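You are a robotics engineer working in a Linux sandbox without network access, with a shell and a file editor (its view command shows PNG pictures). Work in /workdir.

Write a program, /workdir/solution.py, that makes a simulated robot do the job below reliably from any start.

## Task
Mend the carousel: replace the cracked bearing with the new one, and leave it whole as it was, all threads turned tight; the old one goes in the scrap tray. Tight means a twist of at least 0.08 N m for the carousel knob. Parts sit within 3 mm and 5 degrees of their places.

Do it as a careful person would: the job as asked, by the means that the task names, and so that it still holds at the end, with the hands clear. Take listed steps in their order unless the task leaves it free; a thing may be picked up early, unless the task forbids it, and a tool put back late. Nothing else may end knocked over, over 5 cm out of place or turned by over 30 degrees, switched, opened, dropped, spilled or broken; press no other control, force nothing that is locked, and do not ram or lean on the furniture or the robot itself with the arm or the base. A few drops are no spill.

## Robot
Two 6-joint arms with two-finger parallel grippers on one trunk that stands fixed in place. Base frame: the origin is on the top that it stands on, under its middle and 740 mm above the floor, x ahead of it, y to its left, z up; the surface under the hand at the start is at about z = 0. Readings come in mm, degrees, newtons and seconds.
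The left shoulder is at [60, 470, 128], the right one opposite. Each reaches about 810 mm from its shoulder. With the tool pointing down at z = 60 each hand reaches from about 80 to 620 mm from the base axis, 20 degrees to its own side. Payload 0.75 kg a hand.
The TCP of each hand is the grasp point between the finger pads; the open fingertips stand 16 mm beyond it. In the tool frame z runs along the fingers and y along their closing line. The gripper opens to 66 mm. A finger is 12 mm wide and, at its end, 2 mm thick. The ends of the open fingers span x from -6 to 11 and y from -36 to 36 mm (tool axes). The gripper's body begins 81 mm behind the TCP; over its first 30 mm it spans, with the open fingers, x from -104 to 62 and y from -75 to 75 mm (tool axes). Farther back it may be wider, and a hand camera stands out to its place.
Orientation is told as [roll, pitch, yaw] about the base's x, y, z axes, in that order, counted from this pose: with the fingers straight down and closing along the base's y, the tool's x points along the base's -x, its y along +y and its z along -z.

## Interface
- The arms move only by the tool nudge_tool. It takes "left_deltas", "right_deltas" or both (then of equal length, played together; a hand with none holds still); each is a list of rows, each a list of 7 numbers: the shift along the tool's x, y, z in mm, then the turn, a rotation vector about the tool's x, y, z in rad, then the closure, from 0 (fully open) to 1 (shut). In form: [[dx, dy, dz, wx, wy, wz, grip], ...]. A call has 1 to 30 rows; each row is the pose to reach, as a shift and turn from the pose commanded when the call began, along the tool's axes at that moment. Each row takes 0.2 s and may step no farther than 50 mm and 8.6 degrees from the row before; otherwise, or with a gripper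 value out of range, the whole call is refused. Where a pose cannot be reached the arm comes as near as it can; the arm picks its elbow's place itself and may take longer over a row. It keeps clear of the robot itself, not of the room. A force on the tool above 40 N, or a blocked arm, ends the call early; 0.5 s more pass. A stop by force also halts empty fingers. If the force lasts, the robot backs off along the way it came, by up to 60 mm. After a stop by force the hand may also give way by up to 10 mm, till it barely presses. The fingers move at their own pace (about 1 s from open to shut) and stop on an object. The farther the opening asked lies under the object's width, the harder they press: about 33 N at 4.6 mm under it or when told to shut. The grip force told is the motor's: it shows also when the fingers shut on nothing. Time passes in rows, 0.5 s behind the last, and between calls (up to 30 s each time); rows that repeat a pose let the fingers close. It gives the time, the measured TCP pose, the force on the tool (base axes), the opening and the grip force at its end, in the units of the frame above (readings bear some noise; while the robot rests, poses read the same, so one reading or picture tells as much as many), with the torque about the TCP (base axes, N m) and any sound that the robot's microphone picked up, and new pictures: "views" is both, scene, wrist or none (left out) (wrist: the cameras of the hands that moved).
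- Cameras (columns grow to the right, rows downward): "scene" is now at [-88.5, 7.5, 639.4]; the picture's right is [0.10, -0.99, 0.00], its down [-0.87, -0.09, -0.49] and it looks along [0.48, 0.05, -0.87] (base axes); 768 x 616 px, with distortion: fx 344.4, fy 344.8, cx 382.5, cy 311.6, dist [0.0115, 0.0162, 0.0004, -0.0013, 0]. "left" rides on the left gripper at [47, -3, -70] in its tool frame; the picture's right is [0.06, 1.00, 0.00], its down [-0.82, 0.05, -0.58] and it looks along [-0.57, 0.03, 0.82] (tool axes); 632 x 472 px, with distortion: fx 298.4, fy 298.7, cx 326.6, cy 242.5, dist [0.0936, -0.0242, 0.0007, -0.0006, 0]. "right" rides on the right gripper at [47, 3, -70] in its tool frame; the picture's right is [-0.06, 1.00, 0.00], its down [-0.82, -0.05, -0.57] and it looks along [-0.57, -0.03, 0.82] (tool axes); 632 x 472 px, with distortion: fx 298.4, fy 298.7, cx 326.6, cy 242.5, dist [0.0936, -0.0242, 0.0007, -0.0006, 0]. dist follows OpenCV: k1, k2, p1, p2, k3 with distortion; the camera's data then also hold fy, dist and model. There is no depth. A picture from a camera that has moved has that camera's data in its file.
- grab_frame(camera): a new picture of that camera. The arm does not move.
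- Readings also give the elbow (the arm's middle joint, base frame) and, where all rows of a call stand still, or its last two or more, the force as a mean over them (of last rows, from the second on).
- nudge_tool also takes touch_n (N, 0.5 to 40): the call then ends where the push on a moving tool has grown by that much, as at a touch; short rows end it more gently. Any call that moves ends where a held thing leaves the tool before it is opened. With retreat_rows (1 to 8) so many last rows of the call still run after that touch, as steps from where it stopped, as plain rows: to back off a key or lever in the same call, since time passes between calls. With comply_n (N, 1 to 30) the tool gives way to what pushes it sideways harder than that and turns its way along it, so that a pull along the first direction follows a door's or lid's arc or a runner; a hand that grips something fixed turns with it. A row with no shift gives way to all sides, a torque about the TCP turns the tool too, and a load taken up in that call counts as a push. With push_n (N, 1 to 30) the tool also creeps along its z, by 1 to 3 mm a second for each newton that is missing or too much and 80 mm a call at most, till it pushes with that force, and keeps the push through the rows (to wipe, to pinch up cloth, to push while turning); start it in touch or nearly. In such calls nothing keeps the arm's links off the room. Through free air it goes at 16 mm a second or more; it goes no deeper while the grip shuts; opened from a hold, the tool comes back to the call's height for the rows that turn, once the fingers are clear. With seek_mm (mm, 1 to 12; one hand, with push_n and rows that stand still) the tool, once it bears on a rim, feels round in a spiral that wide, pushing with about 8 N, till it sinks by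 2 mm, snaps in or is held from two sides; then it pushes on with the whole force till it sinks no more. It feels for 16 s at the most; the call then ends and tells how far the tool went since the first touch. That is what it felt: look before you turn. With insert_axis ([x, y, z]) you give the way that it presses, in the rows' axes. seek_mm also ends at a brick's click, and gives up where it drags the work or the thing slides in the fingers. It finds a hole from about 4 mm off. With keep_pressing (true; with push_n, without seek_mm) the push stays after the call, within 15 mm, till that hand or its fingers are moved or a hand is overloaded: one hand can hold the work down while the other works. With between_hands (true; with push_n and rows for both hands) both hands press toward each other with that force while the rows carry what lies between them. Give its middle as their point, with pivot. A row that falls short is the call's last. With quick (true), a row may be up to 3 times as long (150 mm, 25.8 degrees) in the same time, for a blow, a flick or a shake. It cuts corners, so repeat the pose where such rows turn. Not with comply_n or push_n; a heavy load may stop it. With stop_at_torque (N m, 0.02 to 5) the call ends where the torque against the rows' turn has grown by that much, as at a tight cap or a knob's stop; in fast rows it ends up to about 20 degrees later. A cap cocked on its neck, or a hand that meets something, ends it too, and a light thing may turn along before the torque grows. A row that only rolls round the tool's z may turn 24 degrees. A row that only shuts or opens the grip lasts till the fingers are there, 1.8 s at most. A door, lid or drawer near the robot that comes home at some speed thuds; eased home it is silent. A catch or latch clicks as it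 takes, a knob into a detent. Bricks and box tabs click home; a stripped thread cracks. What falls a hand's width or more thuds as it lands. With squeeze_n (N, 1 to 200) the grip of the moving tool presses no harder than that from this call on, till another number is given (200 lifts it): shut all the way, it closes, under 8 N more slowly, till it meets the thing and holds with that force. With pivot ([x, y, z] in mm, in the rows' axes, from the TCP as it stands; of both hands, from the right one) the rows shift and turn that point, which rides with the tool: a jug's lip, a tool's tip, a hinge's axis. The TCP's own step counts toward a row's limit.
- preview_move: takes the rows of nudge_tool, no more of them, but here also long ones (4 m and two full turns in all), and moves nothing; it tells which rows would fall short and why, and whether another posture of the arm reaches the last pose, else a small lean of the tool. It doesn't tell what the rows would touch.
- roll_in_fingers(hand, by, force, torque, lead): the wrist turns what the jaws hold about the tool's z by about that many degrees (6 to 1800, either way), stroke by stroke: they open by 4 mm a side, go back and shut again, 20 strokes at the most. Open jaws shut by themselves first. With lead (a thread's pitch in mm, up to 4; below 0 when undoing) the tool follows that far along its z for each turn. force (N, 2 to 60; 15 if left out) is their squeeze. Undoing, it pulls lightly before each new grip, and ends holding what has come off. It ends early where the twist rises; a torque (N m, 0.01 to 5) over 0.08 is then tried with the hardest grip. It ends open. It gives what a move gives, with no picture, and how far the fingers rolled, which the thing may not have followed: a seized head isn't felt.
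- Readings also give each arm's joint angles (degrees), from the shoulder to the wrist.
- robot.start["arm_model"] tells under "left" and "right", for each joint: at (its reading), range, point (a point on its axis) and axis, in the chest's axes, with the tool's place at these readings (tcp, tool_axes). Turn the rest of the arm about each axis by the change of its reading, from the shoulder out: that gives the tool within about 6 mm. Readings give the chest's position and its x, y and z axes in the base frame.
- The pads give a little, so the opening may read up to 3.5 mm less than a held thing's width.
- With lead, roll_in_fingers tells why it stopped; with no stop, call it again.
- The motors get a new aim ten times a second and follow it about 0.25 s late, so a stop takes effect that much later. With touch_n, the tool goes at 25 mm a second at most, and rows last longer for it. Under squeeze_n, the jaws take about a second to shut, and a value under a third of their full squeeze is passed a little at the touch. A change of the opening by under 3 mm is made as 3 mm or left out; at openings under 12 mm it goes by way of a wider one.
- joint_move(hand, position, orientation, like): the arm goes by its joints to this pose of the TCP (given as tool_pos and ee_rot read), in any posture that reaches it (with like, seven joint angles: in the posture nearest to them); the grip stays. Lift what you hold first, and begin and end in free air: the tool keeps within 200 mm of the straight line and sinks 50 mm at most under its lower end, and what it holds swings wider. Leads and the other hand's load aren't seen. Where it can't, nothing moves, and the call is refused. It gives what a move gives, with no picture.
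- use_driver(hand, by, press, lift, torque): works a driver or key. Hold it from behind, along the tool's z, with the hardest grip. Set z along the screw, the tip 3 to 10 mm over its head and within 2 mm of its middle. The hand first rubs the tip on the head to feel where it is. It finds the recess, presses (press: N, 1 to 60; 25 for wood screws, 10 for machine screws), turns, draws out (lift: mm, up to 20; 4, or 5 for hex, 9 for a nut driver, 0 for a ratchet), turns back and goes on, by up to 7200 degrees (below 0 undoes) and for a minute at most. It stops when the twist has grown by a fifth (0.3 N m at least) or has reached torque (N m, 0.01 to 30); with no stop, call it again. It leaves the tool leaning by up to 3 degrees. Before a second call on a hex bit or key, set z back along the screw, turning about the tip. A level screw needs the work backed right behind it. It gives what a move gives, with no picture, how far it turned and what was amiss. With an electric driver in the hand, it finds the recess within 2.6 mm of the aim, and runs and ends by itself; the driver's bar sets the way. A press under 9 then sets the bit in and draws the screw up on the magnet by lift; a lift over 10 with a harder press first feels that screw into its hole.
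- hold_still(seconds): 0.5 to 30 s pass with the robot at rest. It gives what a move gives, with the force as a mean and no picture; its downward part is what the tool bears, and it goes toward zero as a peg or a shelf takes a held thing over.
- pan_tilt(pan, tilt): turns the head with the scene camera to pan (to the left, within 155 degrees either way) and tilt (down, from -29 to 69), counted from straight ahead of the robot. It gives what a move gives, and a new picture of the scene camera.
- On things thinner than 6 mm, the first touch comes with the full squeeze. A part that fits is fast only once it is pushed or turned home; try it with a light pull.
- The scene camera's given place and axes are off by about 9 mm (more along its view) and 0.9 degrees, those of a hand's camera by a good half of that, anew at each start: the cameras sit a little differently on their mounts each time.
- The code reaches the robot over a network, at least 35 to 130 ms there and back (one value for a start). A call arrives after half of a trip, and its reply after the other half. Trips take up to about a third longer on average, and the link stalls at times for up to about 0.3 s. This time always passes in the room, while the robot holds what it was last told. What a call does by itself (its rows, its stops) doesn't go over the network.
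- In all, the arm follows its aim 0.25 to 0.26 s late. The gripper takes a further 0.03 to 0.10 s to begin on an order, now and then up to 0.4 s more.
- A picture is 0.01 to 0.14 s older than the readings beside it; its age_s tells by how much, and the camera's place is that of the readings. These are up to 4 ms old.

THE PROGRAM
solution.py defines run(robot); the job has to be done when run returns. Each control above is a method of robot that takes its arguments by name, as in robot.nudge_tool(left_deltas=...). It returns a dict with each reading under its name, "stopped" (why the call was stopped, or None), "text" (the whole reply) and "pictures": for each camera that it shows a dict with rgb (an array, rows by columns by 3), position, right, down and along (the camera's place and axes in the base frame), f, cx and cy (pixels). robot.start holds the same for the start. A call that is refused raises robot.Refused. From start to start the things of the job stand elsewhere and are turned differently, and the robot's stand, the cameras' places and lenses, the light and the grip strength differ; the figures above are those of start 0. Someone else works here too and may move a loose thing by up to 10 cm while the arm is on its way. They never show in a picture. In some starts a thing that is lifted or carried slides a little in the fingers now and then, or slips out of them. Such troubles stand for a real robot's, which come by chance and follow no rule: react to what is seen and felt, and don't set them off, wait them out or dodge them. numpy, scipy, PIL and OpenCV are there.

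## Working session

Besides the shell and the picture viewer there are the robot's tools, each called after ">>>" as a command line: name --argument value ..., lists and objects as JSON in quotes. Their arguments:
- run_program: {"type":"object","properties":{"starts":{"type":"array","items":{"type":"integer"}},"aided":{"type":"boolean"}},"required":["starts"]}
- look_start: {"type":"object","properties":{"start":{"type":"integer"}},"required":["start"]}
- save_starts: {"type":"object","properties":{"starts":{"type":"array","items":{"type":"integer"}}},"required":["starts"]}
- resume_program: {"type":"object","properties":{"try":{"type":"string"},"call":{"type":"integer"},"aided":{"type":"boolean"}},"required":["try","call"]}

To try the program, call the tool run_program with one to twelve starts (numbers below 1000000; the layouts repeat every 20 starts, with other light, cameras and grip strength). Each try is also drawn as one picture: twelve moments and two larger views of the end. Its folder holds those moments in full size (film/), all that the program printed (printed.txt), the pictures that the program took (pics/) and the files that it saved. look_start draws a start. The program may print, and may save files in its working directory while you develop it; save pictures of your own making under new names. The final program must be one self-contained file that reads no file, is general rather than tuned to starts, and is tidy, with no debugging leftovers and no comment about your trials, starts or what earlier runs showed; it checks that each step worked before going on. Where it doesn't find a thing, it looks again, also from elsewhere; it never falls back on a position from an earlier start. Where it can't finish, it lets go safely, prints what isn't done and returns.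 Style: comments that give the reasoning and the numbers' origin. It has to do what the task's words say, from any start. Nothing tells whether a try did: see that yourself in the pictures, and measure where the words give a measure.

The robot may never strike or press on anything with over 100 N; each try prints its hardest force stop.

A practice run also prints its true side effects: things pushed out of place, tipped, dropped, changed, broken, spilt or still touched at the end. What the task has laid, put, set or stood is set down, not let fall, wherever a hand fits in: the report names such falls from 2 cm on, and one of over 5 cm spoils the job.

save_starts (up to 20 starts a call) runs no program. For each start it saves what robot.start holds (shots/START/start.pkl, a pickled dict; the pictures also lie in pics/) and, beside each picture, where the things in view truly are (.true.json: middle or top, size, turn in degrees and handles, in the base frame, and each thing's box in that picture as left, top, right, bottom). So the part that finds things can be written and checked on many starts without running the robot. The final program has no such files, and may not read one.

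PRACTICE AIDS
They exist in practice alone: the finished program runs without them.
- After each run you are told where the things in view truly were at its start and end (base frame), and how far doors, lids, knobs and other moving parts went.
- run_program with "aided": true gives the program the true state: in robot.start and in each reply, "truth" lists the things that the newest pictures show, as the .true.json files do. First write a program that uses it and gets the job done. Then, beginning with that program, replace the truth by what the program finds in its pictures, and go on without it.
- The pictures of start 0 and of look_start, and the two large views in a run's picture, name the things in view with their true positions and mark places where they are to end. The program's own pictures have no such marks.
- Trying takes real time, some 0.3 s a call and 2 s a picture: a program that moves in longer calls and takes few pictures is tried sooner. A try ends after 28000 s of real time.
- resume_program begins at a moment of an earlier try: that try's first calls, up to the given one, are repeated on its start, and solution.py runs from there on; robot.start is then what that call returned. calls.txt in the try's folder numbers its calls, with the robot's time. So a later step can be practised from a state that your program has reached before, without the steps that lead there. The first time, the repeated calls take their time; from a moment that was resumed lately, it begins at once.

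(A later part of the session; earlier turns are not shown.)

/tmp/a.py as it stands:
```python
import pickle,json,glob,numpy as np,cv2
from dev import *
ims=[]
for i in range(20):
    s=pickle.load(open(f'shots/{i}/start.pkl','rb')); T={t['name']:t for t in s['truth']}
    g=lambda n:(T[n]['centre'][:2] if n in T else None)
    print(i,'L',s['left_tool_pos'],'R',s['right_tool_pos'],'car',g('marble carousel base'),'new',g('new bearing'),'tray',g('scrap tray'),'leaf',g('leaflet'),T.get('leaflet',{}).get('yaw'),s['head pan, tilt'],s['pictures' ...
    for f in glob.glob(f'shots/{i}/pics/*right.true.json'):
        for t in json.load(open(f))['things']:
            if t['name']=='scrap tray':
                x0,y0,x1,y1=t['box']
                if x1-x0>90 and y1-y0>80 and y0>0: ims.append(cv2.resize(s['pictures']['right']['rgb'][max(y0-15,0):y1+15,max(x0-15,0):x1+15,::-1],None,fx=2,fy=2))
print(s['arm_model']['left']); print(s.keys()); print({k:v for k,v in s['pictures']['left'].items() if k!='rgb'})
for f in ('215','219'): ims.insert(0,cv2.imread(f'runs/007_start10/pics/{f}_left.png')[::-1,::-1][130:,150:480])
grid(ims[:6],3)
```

View /workdir/v/a.png

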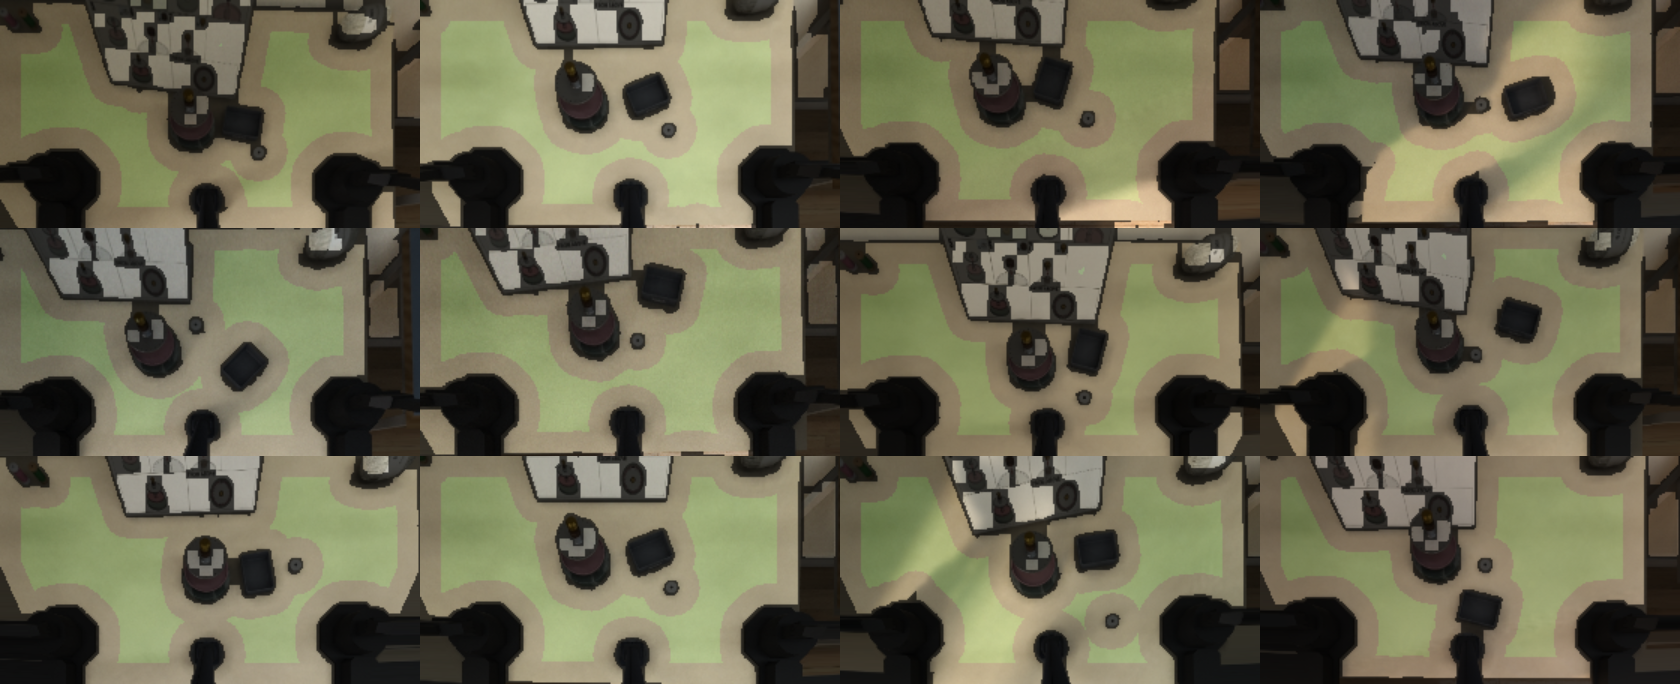

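```bash
cd /workdir && cat t/a.py; cat exp/e8.py; cat exp/e5.py | head -120; ls runs
```

```text
from dev import *
exec(src('e'))
S=pickle.load(open('scenes.pkl','rb')); ims=[]
WHOLE = [(BASE, 0), (BEARING, 32), (DISH, 48), (SPACER, 78), (DISC, 112), (COLLAR, 136), (KNOB, 149)]
th={'marble carousel base':Thing('d',DISH,(0.49,0.5,-0.6)),'new bearing':Thing('b',BEARING,(-0.17,0.34,0.7)),'scrap tray':Thing('t',TRAY,(-0.28,0.53,-1.05))}
for run,p,T in S:
    t0=time.time(); s=Survey(View(p)); out=[]
    for nm,t in th.items():
        f=s.find(t,WHOLE,60) if nm[0]=='m' else s.find(t)
        if nm not in T: out.append('-'); continue
        out.append(None if f is None else (str(np.round(f.pose.p-level(np.array(T[nm]['centre'])))),round(f.quality,2),round((np.degrees(np.arctan2(f.pose.R[1,0],f.pose.R[0,0]))-T[nm]['yaw']+90)%180-90) if nm[0]=='s' else ''))
    c=s.clearance(); print(run[-2:],out,round(time.time()-t0,1))
    im=s.view.sample(s.view.rgb,s.pixels)[:,:,::-1].copy(); im[c==0]//=3; im[c>70,1]+=25; ims.append(cv2.resize(im[::-1,::-1],None,fx=1.5,fy=1.5))
grid(ims,4)
def run(robot):
    r=Rec(robot)
    try:
        A={h:Arm(r,h) for h in ('left','right')}
        for a in A.values():
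            a.anchor(a.solve(a.facing(np.array([290,a.shoulder[1],300]),0)))
            print(a.hand,a.find_fingertips(),a.mount.p-a.told_mount.p)
        r.pan_tilt(pan=0,tilt=62)
        c0=Pose(level(np.array(r.T['marble carousel base']['centre'])))
        for a in A.values():
            c=c0; sp=spread_of(15,3)
            for back,z,tilt,roll in ((110,270,20,0),(90,190,45,0),(100,230,30,35),(100,230,30,-35))+(((0,240,0,100),(0,240,0,-100),(0,250,0,0)) if a.hand=='left' else ((110,270,20,0),)):
                q=a.solve(a.facing(c.p+z*UP-back*heading(a.bearing_of(c.p)),tilt,roll),roll=roll)
                if q is None: print('unreachable',back,z,tilt); continue
                a.go(q); v=a.look(); f=Fit(v,WHOLE,c,sp)
                if f.quality>0.5: c=a.calibrate(v,f,c0); sp=spread_of(6,1.5)
                else: print('bad',a.hand,back,z,f.quality)
            print(' offs',np.degrees(a.offsets),'mount',a.solution.x[6:9]*.4,'cost',round(a.solution.cost,1),c.p-c0.p)
            if a.hand=='right':
                for nm,back,z,tilt in (('scrap tray',70,130,25),('new bearing',40,90,42)):
                    p=level(np.array(r.T[nm]['centre'])); p=p+z*UP-back*heading(a.bearing_of(p))
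                    a.go(a.solve(a.facing(p*[1,1,0]+230*UP,tilt))); a.go(a.solve(a.facing(p,tilt))); a.look(); a.go(a.solve(a.facing(p*[1,1,0]+230*UP,tilt)))
            else:
                for i in range(3):
                    p=c.p+230*UP+[i,2*i,0]; n=r.n; a.settle(a.solve(a.facing(p,25))); print(' settle',r.n-n,a.tool.p-p)
                a.go(a.solve(a.facing(np.array([290,a.shoulder[1],300]),0)))
    finally:
        r.save()
def run(robot):
    r=Rec(robot); s0=pickle.load(open('/workdir/shots/10/start.pkl','rb'))
    try:
        a=Arm1(r,'left'); b=Arm1(r,'right'); a.setup(s0); b.setup(s0); a.grip=1
        c=np.array([244,51,0.])
        a.p=np.array([254.147,51.166,215.118]); a.R=rpy2R(R2rpy(np.array([[-0.08920966548716804, -0.9940755525723957, 0.06209211996339329], [-0.9960050400189867, 0.08878826774344749, -0.009518601152003528], [0.0039491569278261845, -0.06269321565367934, -0.998025032186346]])))
        rollz(a,150)
        def put(spot,h,Rt):
            R=inplane('left',spot,Rt) if abs(Rt[2,2])<0.97 else rv([0,0,np.radians(azim('left',spot)-azim('left',c))])@Rt
            t=np.array([*spot,0.]); a.go(t+a.p[2]*Z,R); a.go(t+(h+20)*Z,hold=1); a.settle(t+(h+8)*Z,R,n=2)
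            for i in range(6):
                o=a.go(a.p-3*Z,hold=1); print('down',brief(o,'left'))
                if o['left_ft_force'][2]>5: break
            a.go(grip=0,views='wrist'); o=a.go(a.p+40*Z-R[:,2]*20,views='wrist'); print([ (t['name'],t['centre'],t['tilt']) for t in o['truth'] if 'centre' in t and np.hypot(*(np.array(t['centre'][:2])-spot))<50]); a.go(np.r_[a.p[:2],230])
        put([330,420],20,a.R)
        names=[n for n in M if n!='knob']
        for nm,zg,spot in (('collar',143,[330,350]),('disc',128,[330,240]),('spacer',100,[220,290]),('dish',69,[130,200])):
            az=azim('left',c); Rt=toolR(az,35)
            a.go(c+230*Z-40*hd(az),Rt); 
            p,ax=c,Z
            for back in (40,20,0):
                R=lean(ax)@Rt; a.settle(p+zg*ax-R@TIP-R[:,2]*back,R,n=3)
                p,ax=a.app(c,names,zg)
            o=a.go(grip=1,squeeze_n=20,views='wrist'); print('shut',brief(o,'left')); r.grab_frame(camera='right')
            up=158-M[nm][3]+20; p0=a.p.copy()
            for t in np.arange(1,5)/4:
                o=a.go(p0+ax*(up+8)*t,step=10); print('up',brief(o,'left'),tr(o,nm),tr(o,'base'))
            r.grab_frame(camera='right'); r.grab_frame(camera='left')
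            a.go(np.r_[a.p[:2],max(a.p[2],230)])
            put(spot,zg-M[nm][3]+7,R); names.remove(nm)
        az=azim('left',c)
        for back,ht,tilt in ((20,200,20),(30,160,40),(30,120,50),(50,60,45),(20,50,35)):
            a.go(c+ht*Z-back*hd(az),toolR(az,tilt),hold=1,views='wrist')
        r.grab_frame(camera='scene');r.grab_frame(camera='right')
        print(a.p.tolist(),R2rpy(a.R).tolist())
    finally:
        r.save()
002_start7
003_start10
004_start10
005_start10
006_start10
007_start10
008_start10
008_start7
009_start10
010_start20
010_start21
010_start22
010_start23
010_start24
010_start25
010_start26
010_start27
010_start28
010_start29
```

View /workdir/start0/pics/000_scene.png

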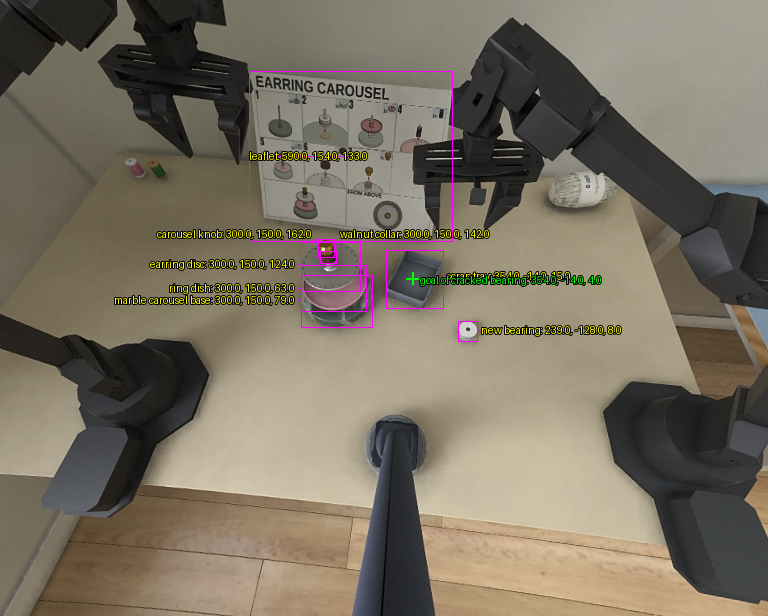

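```bash
cd /workdir && ls runs/007_start10 runs/007_start10/pics | head -80; cat runs/007_start10/printed.txt | tail -60; cat mont.py crop.py; cat exp/e4.py | head -60
```

```text
runs/007_start10:
calls.txt
film
film.png
log.pkl
pics
printed.txt
solution.py

runs/007_start10/pics:
093_right.json
093_right.png
103_left.json
103_left.png
104_left.json
104_left.png
111_left.json
111_left.png
115_left.json
115_left.png
119_left.json
119_left.png
120_left.json
120_left.png
121_right.json
121_right.png
127_right.json
127_right.png
128_left.json
128_left.png
137_left.json
137_left.png
138_left.json
138_left.png
145_left.json
145_left.png
150_left.json
150_left.png
154_left.json
154_left.png
155_left.json
155_left.png
156_right.json
156_right.png
162_right.json
162_right.png
163_left.json
163_left.png
173_left.json
173_left.png
174_left.json
174_left.png
181_left.json
181_left.png
185_left.json
185_left.png
189_left.json
189_left.png
190_left.json
190_left.png
192_right.json
192_right.png
197_right.json
197_right.png
198_left.json
198_left.png
207_left.json
207_left.png
208_left.json
208_left.png
215_left.json
215_left.png
219_left.json
219_left.png
223_left.json
223_left.png
224_left.json
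224_left.png
225_right.json
225_right.png
settle 2 [1.29 0.93 3.59] [-0.12 -0.62 -0.2 ]
app [-0.92 -1.25 -2.11] [-0.29  0.52]
settle 2 [ 0.35 -0.49  0.18] [-0.1  -0.01  0.35]
app [-2.03 -1.24 -1.96] [-0.35  0.3 ]
shut t=146.3 left p=[240.1, 51.9, 151.3] r=[0.3, -35.6, -66.9] F=[-1.1, 1.0, 1.1] T=[0.13, -0.02, 0.01] w=27.0 g=18.0 q=[66.8, 0.4, 0.0, 111.9, -0.6, 32.1, 0.4] stop=None
up t=147.5 left p=[239.9, 52.7, 154.5] r=[0.3, -34.6, -66.8] F=[-0.6, -0.3, -2.6] T=[-0.02, -0.07, 0.01] w=27.0 g=17.4 q=[66.8, 0.4, 0.0, 110.8, -0.6, 34.2, 0.4] stop=None [([243.0, 51.0, 146.0], -93.0, 1)] [([243.0, 51.0, 79.0], -94.0, 0)]
up t=148.5 left p=[240.1, 52.1, 166.6] r=[0.3, -34.5, -66.8] F=[-0.3, 0.1, -2.2] T=[-0.1, -0.03, 0.01] w=27.0 g=17.9 q=[66.8, -0.3, 0.0, 109.1, -0.5, 36.7, 0.4] stop=None [([243.0, 51.0, 158.0], -94.0, 1)] [([243.0, 51.0, 79.0], -94.0, 0)]
up t=149.6 left p=[240.0, 52.3, 178.9] r=[0.3, -34.5, -66.8] F=[-0.3, -0.9, -2.4] T=[-0.09, -0.07, 0.01] w=27.0 g=17.7 q=[66.8, -1.0, 0.0, 107.6, -0.5, 39.0, 0.4] stop=None [([242.0, 51.0, 170.0], -94.0, 1)] [([243.0, 51.0, 79.0], -94.0, 0)]
up t=150.6 left p=[240.0, 52.1, 191.3] r=[0.3, -34.5, -66.8] F=[0.0, -0.7, -3.2] T=[-0.05, -0.04, -0.02] w=27.0 g=17.8 q=[66.8, -1.6, 0.0, 105.8, -0.5, 41.4, 0.3] stop=None [([242.0, 51.0, 183.0], -94.0, 1)] [([243.0, 51.0, 79.0], -94.0, 0)]
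settle 1 [0.8 0.5 1.2] [-0.03 -0.2   0.06]
down t=160.7 left p=[329.9, 348.0, 19.4] r=[0.0, -35.7, -24.3] F=[0.1, -1.5, 2.9] T=[0.03, 0.05, -0.07] w=27.0 g=18.1 q=[24.3, -8.1, 0.0, 155.1, -1.6, -2.6, 1.4] stop=None
down t=161.8 left p=[331.8, 347.0, 19.4] r=[-0.1, -36.3, -24.4] F=[-4.0, -0.1, 10.4] T=[-0.09, 0.16, -0.11] w=27.0 g=17.6 q=[24.2, -7.7, 0.0, 155.2, -2.6, -3.8, 2.4] stop=None
[('walnut collar', [339.0, 351.0, 6.0], 0)]
settle 2 [1.29 0.08 1.59] [-0.31 -0.04  0.35]
app [ 0.31 -1.   -1.82] [0.  0.5]
settle 2 [ 0.01 -1.    1.97] [-0.27 -0.26 -0.26]
app [-1.45 -0.97 -1.98] [-0.37  0.44]
settle 2 [0.5  0.28 0.21] [-0.14  0.2   0.12]
app [-2.2  -1.39 -1.72] [-0.31  0.44]
shut t=183.6 left p=[239.4, 52.1, 135.8] r=[0.2, -35.5, -66.3] F=[-1.3, 2.5, -0.2] T=[-0.06, -0.07, 0.0] w=25.5 g=17.9 q=[67.0, 1.5, 0.0, 113.7, -1.3, 29.3, 1.6] stop=None
up t=184.8 left p=[239.7, 52.4, 141.2] r=[0.2, -34.1, -66.3] F=[1.0, -1.0, -4.3] T=[-0.05, -0.03, 0.0] w=25.5 g=18.5 q=[67.0, 1.5, 0.0, 112.0, -1.2, 32.4, 1.6] stop=None [([243.0, 51.0, 129.0], -94.0, 1)] [([243.0, 51.0, 79.0], -94.0, 0)]
up t=185.9 left p=[240.0, 51.8, 159.4] r=[0.2, -33.9, -66.2] F=[0.3, 1.0, -3.9] T=[-0.05, 0.03, 0.0] w=25.5 g=18.0 q=[67.0, 0.4, 0.0, 109.5, -1.1, 36.2, 1.5] stop=None [([243.0, 50.0, 148.0], -94.0, 2)] [([243.0, 51.0, 79.0], -94.0, 0)]
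up t=186.9 left p=[240.8, 51.0, 178.9] r=[0.2, -34.1, -66.1] F=[0.4, 0.0, -3.2] T=[-0.02, -0.06, 0.02] w=25.5 g=18.6 q=[66.9, -0.6, 0.0, 106.9, -1.1, 39.6, 1.4] stop=None [([243.0, 50.0, 167.0], -94.0, 1)] [([243.0, 51.0, 79.0], -94.0, 0)]
up t=188.0 left p=[240.6, 51.2, 196.9] r=[0.2, -34.1, -66.1] F=[-1.2, 0.3, -4.2] T=[-0.04, -0.02, 0.0] w=25.5 g=18.4 q=[67.0, -1.5, 0.0, 104.4, -1.0, 43.1, 1.4] stop=None [([243.0, 50.0, 185.0], -94.0, 1)] [([243.0, 51.0, 79.0], -94.0, 0)]
settle 1 [-0.2  0.   0.3] [-0.15  0.33  0.3 ]
down t=197.1 left p=[330.3, 239.4, 28.4] r=[0.6, -35.7, -41.4] F=[0.1, -0.9, 0.5] T=[0.09, 0.04, 0.02] w=25.5 g=18.1 q=[40.5, -0.6, 0.0, 143.1, -2.0, 1.9, 1.2] stop=None
down t=198.2 left p=[331.0, 239.1, 26.7] r=[0.5, -35.9, -41.1] F=[-1.0, -0.2, 3.5] T=[0.02, 0.21, -0.04] w=25.5 g=18.7 q=[40.4, -0.2, 0.0, 143.3, -3.7, 1.0, 3.1] stop=None
down t=199.2 left p=[332.0, 238.4, 25.2] r=[0.4, -36.4, -41.1] F=[-1.2, 1.2, 6.2] T=[-0.07, 0.15, -0.04] w=25.6 g=19.3 q=[40.4, 0.2, 0.0, 143.4, -3.9, -0.1, 3.3] stop=None
[('earring disc', [338.0, 239.0, 12.0], 0)]
settle 2 [1.99 0.18 0.29] [-0.15 -0.16  0.27]
app [-0.9  -1.43 -1.9 ] [-0.15 -0.18]
settle 2 [-0.86  0.57  0.54] [ 0.02 -0.04 -0.31]
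app [-3.31  1.24  1.87] [-0.25 -1.18]
settle 2 [ 0.76 -0.39  0.16] [-0.21 -0.32 -0.23]
app [-3.78  2.27  2.85] [-0.01  0.28]
shut t=220.6 left p=[237.7, 55.1, 111.1] r=[0.9, -33.8, -66.7] F=[-0.4, 1.9, 0.3] T=[-0.06, -0.02, 0.0] w=16.1 g=18.0 q=[67.4, 3.7, 0.0, 115.5, -2.8, 27.1, 3.0] stop=None
up t=222.0 left p=[238.5, 55.9, 125.5] r=[0.8, -32.5, -66.3] F=[2.8, -5.4, -5.0] T=[-0.14, -0.03, 0.03] w=16.0 g=18.2 q=[67.3, 2.7, 0.0, 113.2, -2.5, 31.6, 2.9] stop=None [([243.0, 52.0, 109.0], -92.0, 0)] [([244.0, 51.0, 79.0], -94.0, 0)]
up t=223.2 left p=[239.1, 56.1, 152.4] r=[0.8, -32.4, -66.2] F=[2.0, -3.5, -3.6] T=[-0.1, -0.03, 0.03] w=16.0 g=17.9 q=[67.2, 0.8, 0.0, 109.9, -2.2, 37.1, 2.6] stop=None [([243.0, 52.0, 136.0], -92.0, 0)] [([244.0, 51.0, 79.0], -94.0, 0)]
up t=224.5 left p=[239.2, 56.3, 180.2] r=[1.1, -32.4, -66.8] F=[2.1, -1.1, -3.8] T=[-0.14, -0.09, 0.08] w=16.0 g=18.2 q=[67.1, -0.9, 0.0, 106.4, -1.9, 42.2, 1.6] stop=None [([243.0, 52.0, 164.0], -92.0, 1)] [([244.0, 51.0, 79.0], -94.0, 0)]
up t=225.7 left p=[238.6, 55.7, 207.0] r=[0.8, -32.3, -66.6] F=[0.1, -0.5, -2.5] T=[-0.05, -0.01, 0.08] w=16.0 g=18.0 q=[67.2, -1.9, 0.0, 102.3, -1.5, 47.4, 1.5] stop=None [([241.0, 51.0, 191.0], -92.0, 1)] [([244.0, 51.0, 79.0], -94.0, 0)]
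settle 1 [2.  0.4 1.4] [-0.2  -0.11  0.79]
down t=235.1 left p=[218.9, 290.2, 34.4] r=[0.6, -34.1, -50.3] F=[0.7, -0.5, 2.3] T=[0.01, 0.04, 0.01] w=16.0 g=18.5 q=[47.9, -24.3, 0.0, 163.2, 6.1, 7.1, -8.1] stop=None
down t=236.1 left p=[220.9, 289.1, 34.3] r=[0.7, -34.8, -50.2] F=[-2.1, 1.7, 9.9] T=[0.09, 0.11, 0.01] w=16.0 g=17.9 q=[47.8, -23.8, 0.0, 163.3, 7.1, 5.7, -9.1] stop=None
[('spacer sleeve', [229.0, 285.0, 17.0], 0)]
settle 2 [-0.61 -1.22  1.59] [-0.18 -0.08 -0.19]
app [-2.72 -0.62 -1.78] [-0.1   0.31]
settle 2 [-0.16  1.5  -1.06] [0.54 0.19 0.17]
app [-6.39  4.47  1.54] [-0.43  1.05]
settle 2 [1.26 1.32 0.3 ] [ 0.43 -0.31 -0.24]
app [-1.8  -3.8  -3.22] [-0.08 -0.54]
shut t=257.2 left p=[235.1, 58.6, 79.1] r=[-0.6, -36.4, -65.9] F=[-0.2, 1.1, 2.9] T=[0.07, 0.07, 0.0] w=25.3 g=17.7 q=[67.0, 5.7, 0.0, 121.3, -0.2, 16.6, 1.1] stop=None
up t=259.6 left p=[234.9, 61.5, 99.2] r=[-0.3, -34.5, -66.0] F=[2.9, -4.9, -6.6] T=[-0.07, -0.05, 0.07] w=24.9 g=19.0 q=[66.9, 3.4, 0.0, 118.8, -0.3, 23.3, 1.0] stop=None [([242.0, 53.0, 83.0], -86.0, 0)] [([243.0, 53.0, 79.0], -94.0, 0)]
up t=261.0 left p=[236.0, 61.9, 130.7] r=[0.0, -34.0, -66.3] F=[3.6, -1.0, -5.3] T=[0.04, -0.01, -0.02] w=24.7 g=19.1 q=[66.8, 0.6, 0.0, 115.3, -0.5, 30.1, 0.8] stop=None [([242.0, 53.0, 114.0], -87.0, 0)] [([243.0, 53.0, 79.0], -94.0, 0)]
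up t=262.4 left p=[236.5, 61.8, 164.5] r=[0.2, -33.9, -66.4] F=[4.8, -1.3, -4.9] T=[-0.05, -0.15, 0.0] w=24.7 g=19.0 q=[66.8, -1.7, 0.0, 111.1, -0.7, 36.8, 0.9] stop=None [([242.0, 53.0, 148.0], -87.0, 0)] [([243.0, 53.0, 79.0], -94.0, 0)]
up t=263.9 left p=[235.3, 59.0, 200.1] r=[-0.3, -34.1, -66.1] F=[0.5, 0.0, -4.6] T=[0.02, -0.04, -0.08] w=24.7 g=19.2 q=[67.0, -3.3, 0.0, 106.0, -0.3, 43.3, 0.9] stop=None [([240.0, 50.0, 184.0], -87.0, 0)] [([243.0, 53.0, 79.0], -94.0, 0)]
settle 1 [ 0.7 -1.   1. ] [-0.26  0.04  0.21]
down t=272.8 left p=[129.7, 199.9, 33.2] r=[0.1, -36.0, -75.5] F=[0.3, 1.0, 2.8] T=[0.09, 0.12, -0.03] w=24.7 g=19.1 q=[75.6, -15.0, 0.0, 157.7, -3.9, 1.3, 3.9] stop=None
down t=273.8 left p=[130.0, 197.6, 31.9] r=[0.1, -36.6, -75.7] F=[-0.7, 1.5, 5.9] T=[0.02, 0.1, -0.03] w=24.7 g=19.1 q=[75.6, -14.3, 0.0, 157.7, -4.0, 0.0, 3.8] stop=None
[('ring dish', [136.0, 186.0, 15.0], 0)]
[235.95841139038686, 69.3120958012386, 50.0] [0.0, -35.0, -66.29176176175338]
import sys,cv2,numpy as np
# mont.py out cols scale files...
out,cols,sc=sys.argv[1],int(sys.argv[2]),float(sys.argv[3])
ims=[]
for f in sys.argv[4:]:
    im=cv2.imread(f); im=cv2.resize(im,None,fx=sc,fy=sc,interpolation=cv2.INTER_AREA if sc<1 else cv2.INTER_CUBIC)
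    cv2.putText(im,f.split('/')[-1][:-4],(3,14),0,0.5,(0,255,255),1); ims.append(im)
H=max(i.shape[0] for i in ims);W=max(i.shape[1] for i in ims)
ims=[cv2.copyMakeBorder(i,0,H-i.shape[0],0,W-i.shape[1],0) for i in ims]
while len(ims)%cols: ims.append(ims[0]*0)
cv2.imwrite(out,np.vstack([np.hstack(ims[i:i+cols]) for i in range(0,len(ims),cols)]))
import sys,cv2,numpy as np
# crop.py out cols scale x0 y0 x1 y1 files...   (wrist pictures are turned upright)
out,cols,sc=sys.argv[1],int(sys.argv[2]),float(sys.argv[3]); x0,y0,x1,y1=map(int,sys.argv[4:8])
ims=[]
for f in sys.argv[8:]:
    im=cv2.imread(f)[y0:y1,x0:x1]
    if 'scene' not in f: im=im[::-1,::-1]
    im=cv2.resize(im,None,fx=sc,fy=sc,interpolation=cv2.INTER_AREA if sc<1 else cv2.INTER_CUBIC)
    cv2.putText(im,f.split('/')[-1][:-4],(3,14),0,0.5,(0,255,255),1); ims.append(im)
while len(ims)%cols: ims.append(ims[0]*0)
cv2.imwrite(out,np.vstack([np.hstack(ims[i:i+cols]) for i in range(0,len(ims),cols)]))
def run(robot):
    r=Rec(robot)
    try:
        a,b,c=start_unscrew(robot,r)
        rollz(a,-150,hold=1); a.app(c,list(M)); rollz(a,150,hold=1); a.app(c,list(M))
        o=rollz(a,150,hold=1); print(brief(o,'left'));a.app(c,list(M))
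        for i in range(14):
            o=a.go(grip=1,squeeze_n=25); print('shut',brief(o,'left')); z0=o['left_tool_pos'][2]
            o=rollz(a,-300,-0.83); print('roll',brief(o,'left'),tr(o,'knob'))
            o=a.go(a.p+10*Z,hold=1); print('pull',brief(o,'left'),tr(o,'knob'))
            if o['left_tool_pos'][2]-z0>7: break
            o=a.go(a.p-10*Z); o=a.go(grip=0.3); o=rollz(a,300)
        r.grab_frame(camera='right'); r.grab_frame(camera='left')
        o=a.go(a.p+20*Z,hold=1,views='wrist'); r.grab_frame(camera='right')
        print(a.p.tolist(),a.R.tolist(),b.p.tolist(),b.R.tolist())
    finally:
        r.save()
```

```bash
cd /workdir && P=runs/007_start10/pics; ls $P | grep png | tail -22 | tr '\n' ' '; python crop.py v/a.png 3 0.9 0 0 632 472 $P/103_left.png $P/119_left.png $P/120_left.png $P/128_left.png $P/155_left.png $P/163_left.png $P/190_left.png $P/198_left.png $P/224_left.png
```

```text
190_left.png 192_right.png 197_right.png 198_left.png 207_left.png 208_left.png 215_left.png 219_left.png 223_left.png 224_left.png 225_right.png 231_right.png 232_left.png 241_left.png 242_left.png 244_left.png 245_left.png 246_left.png 247_left.png 248_left.png 249_scene.png 250_right.png 
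```

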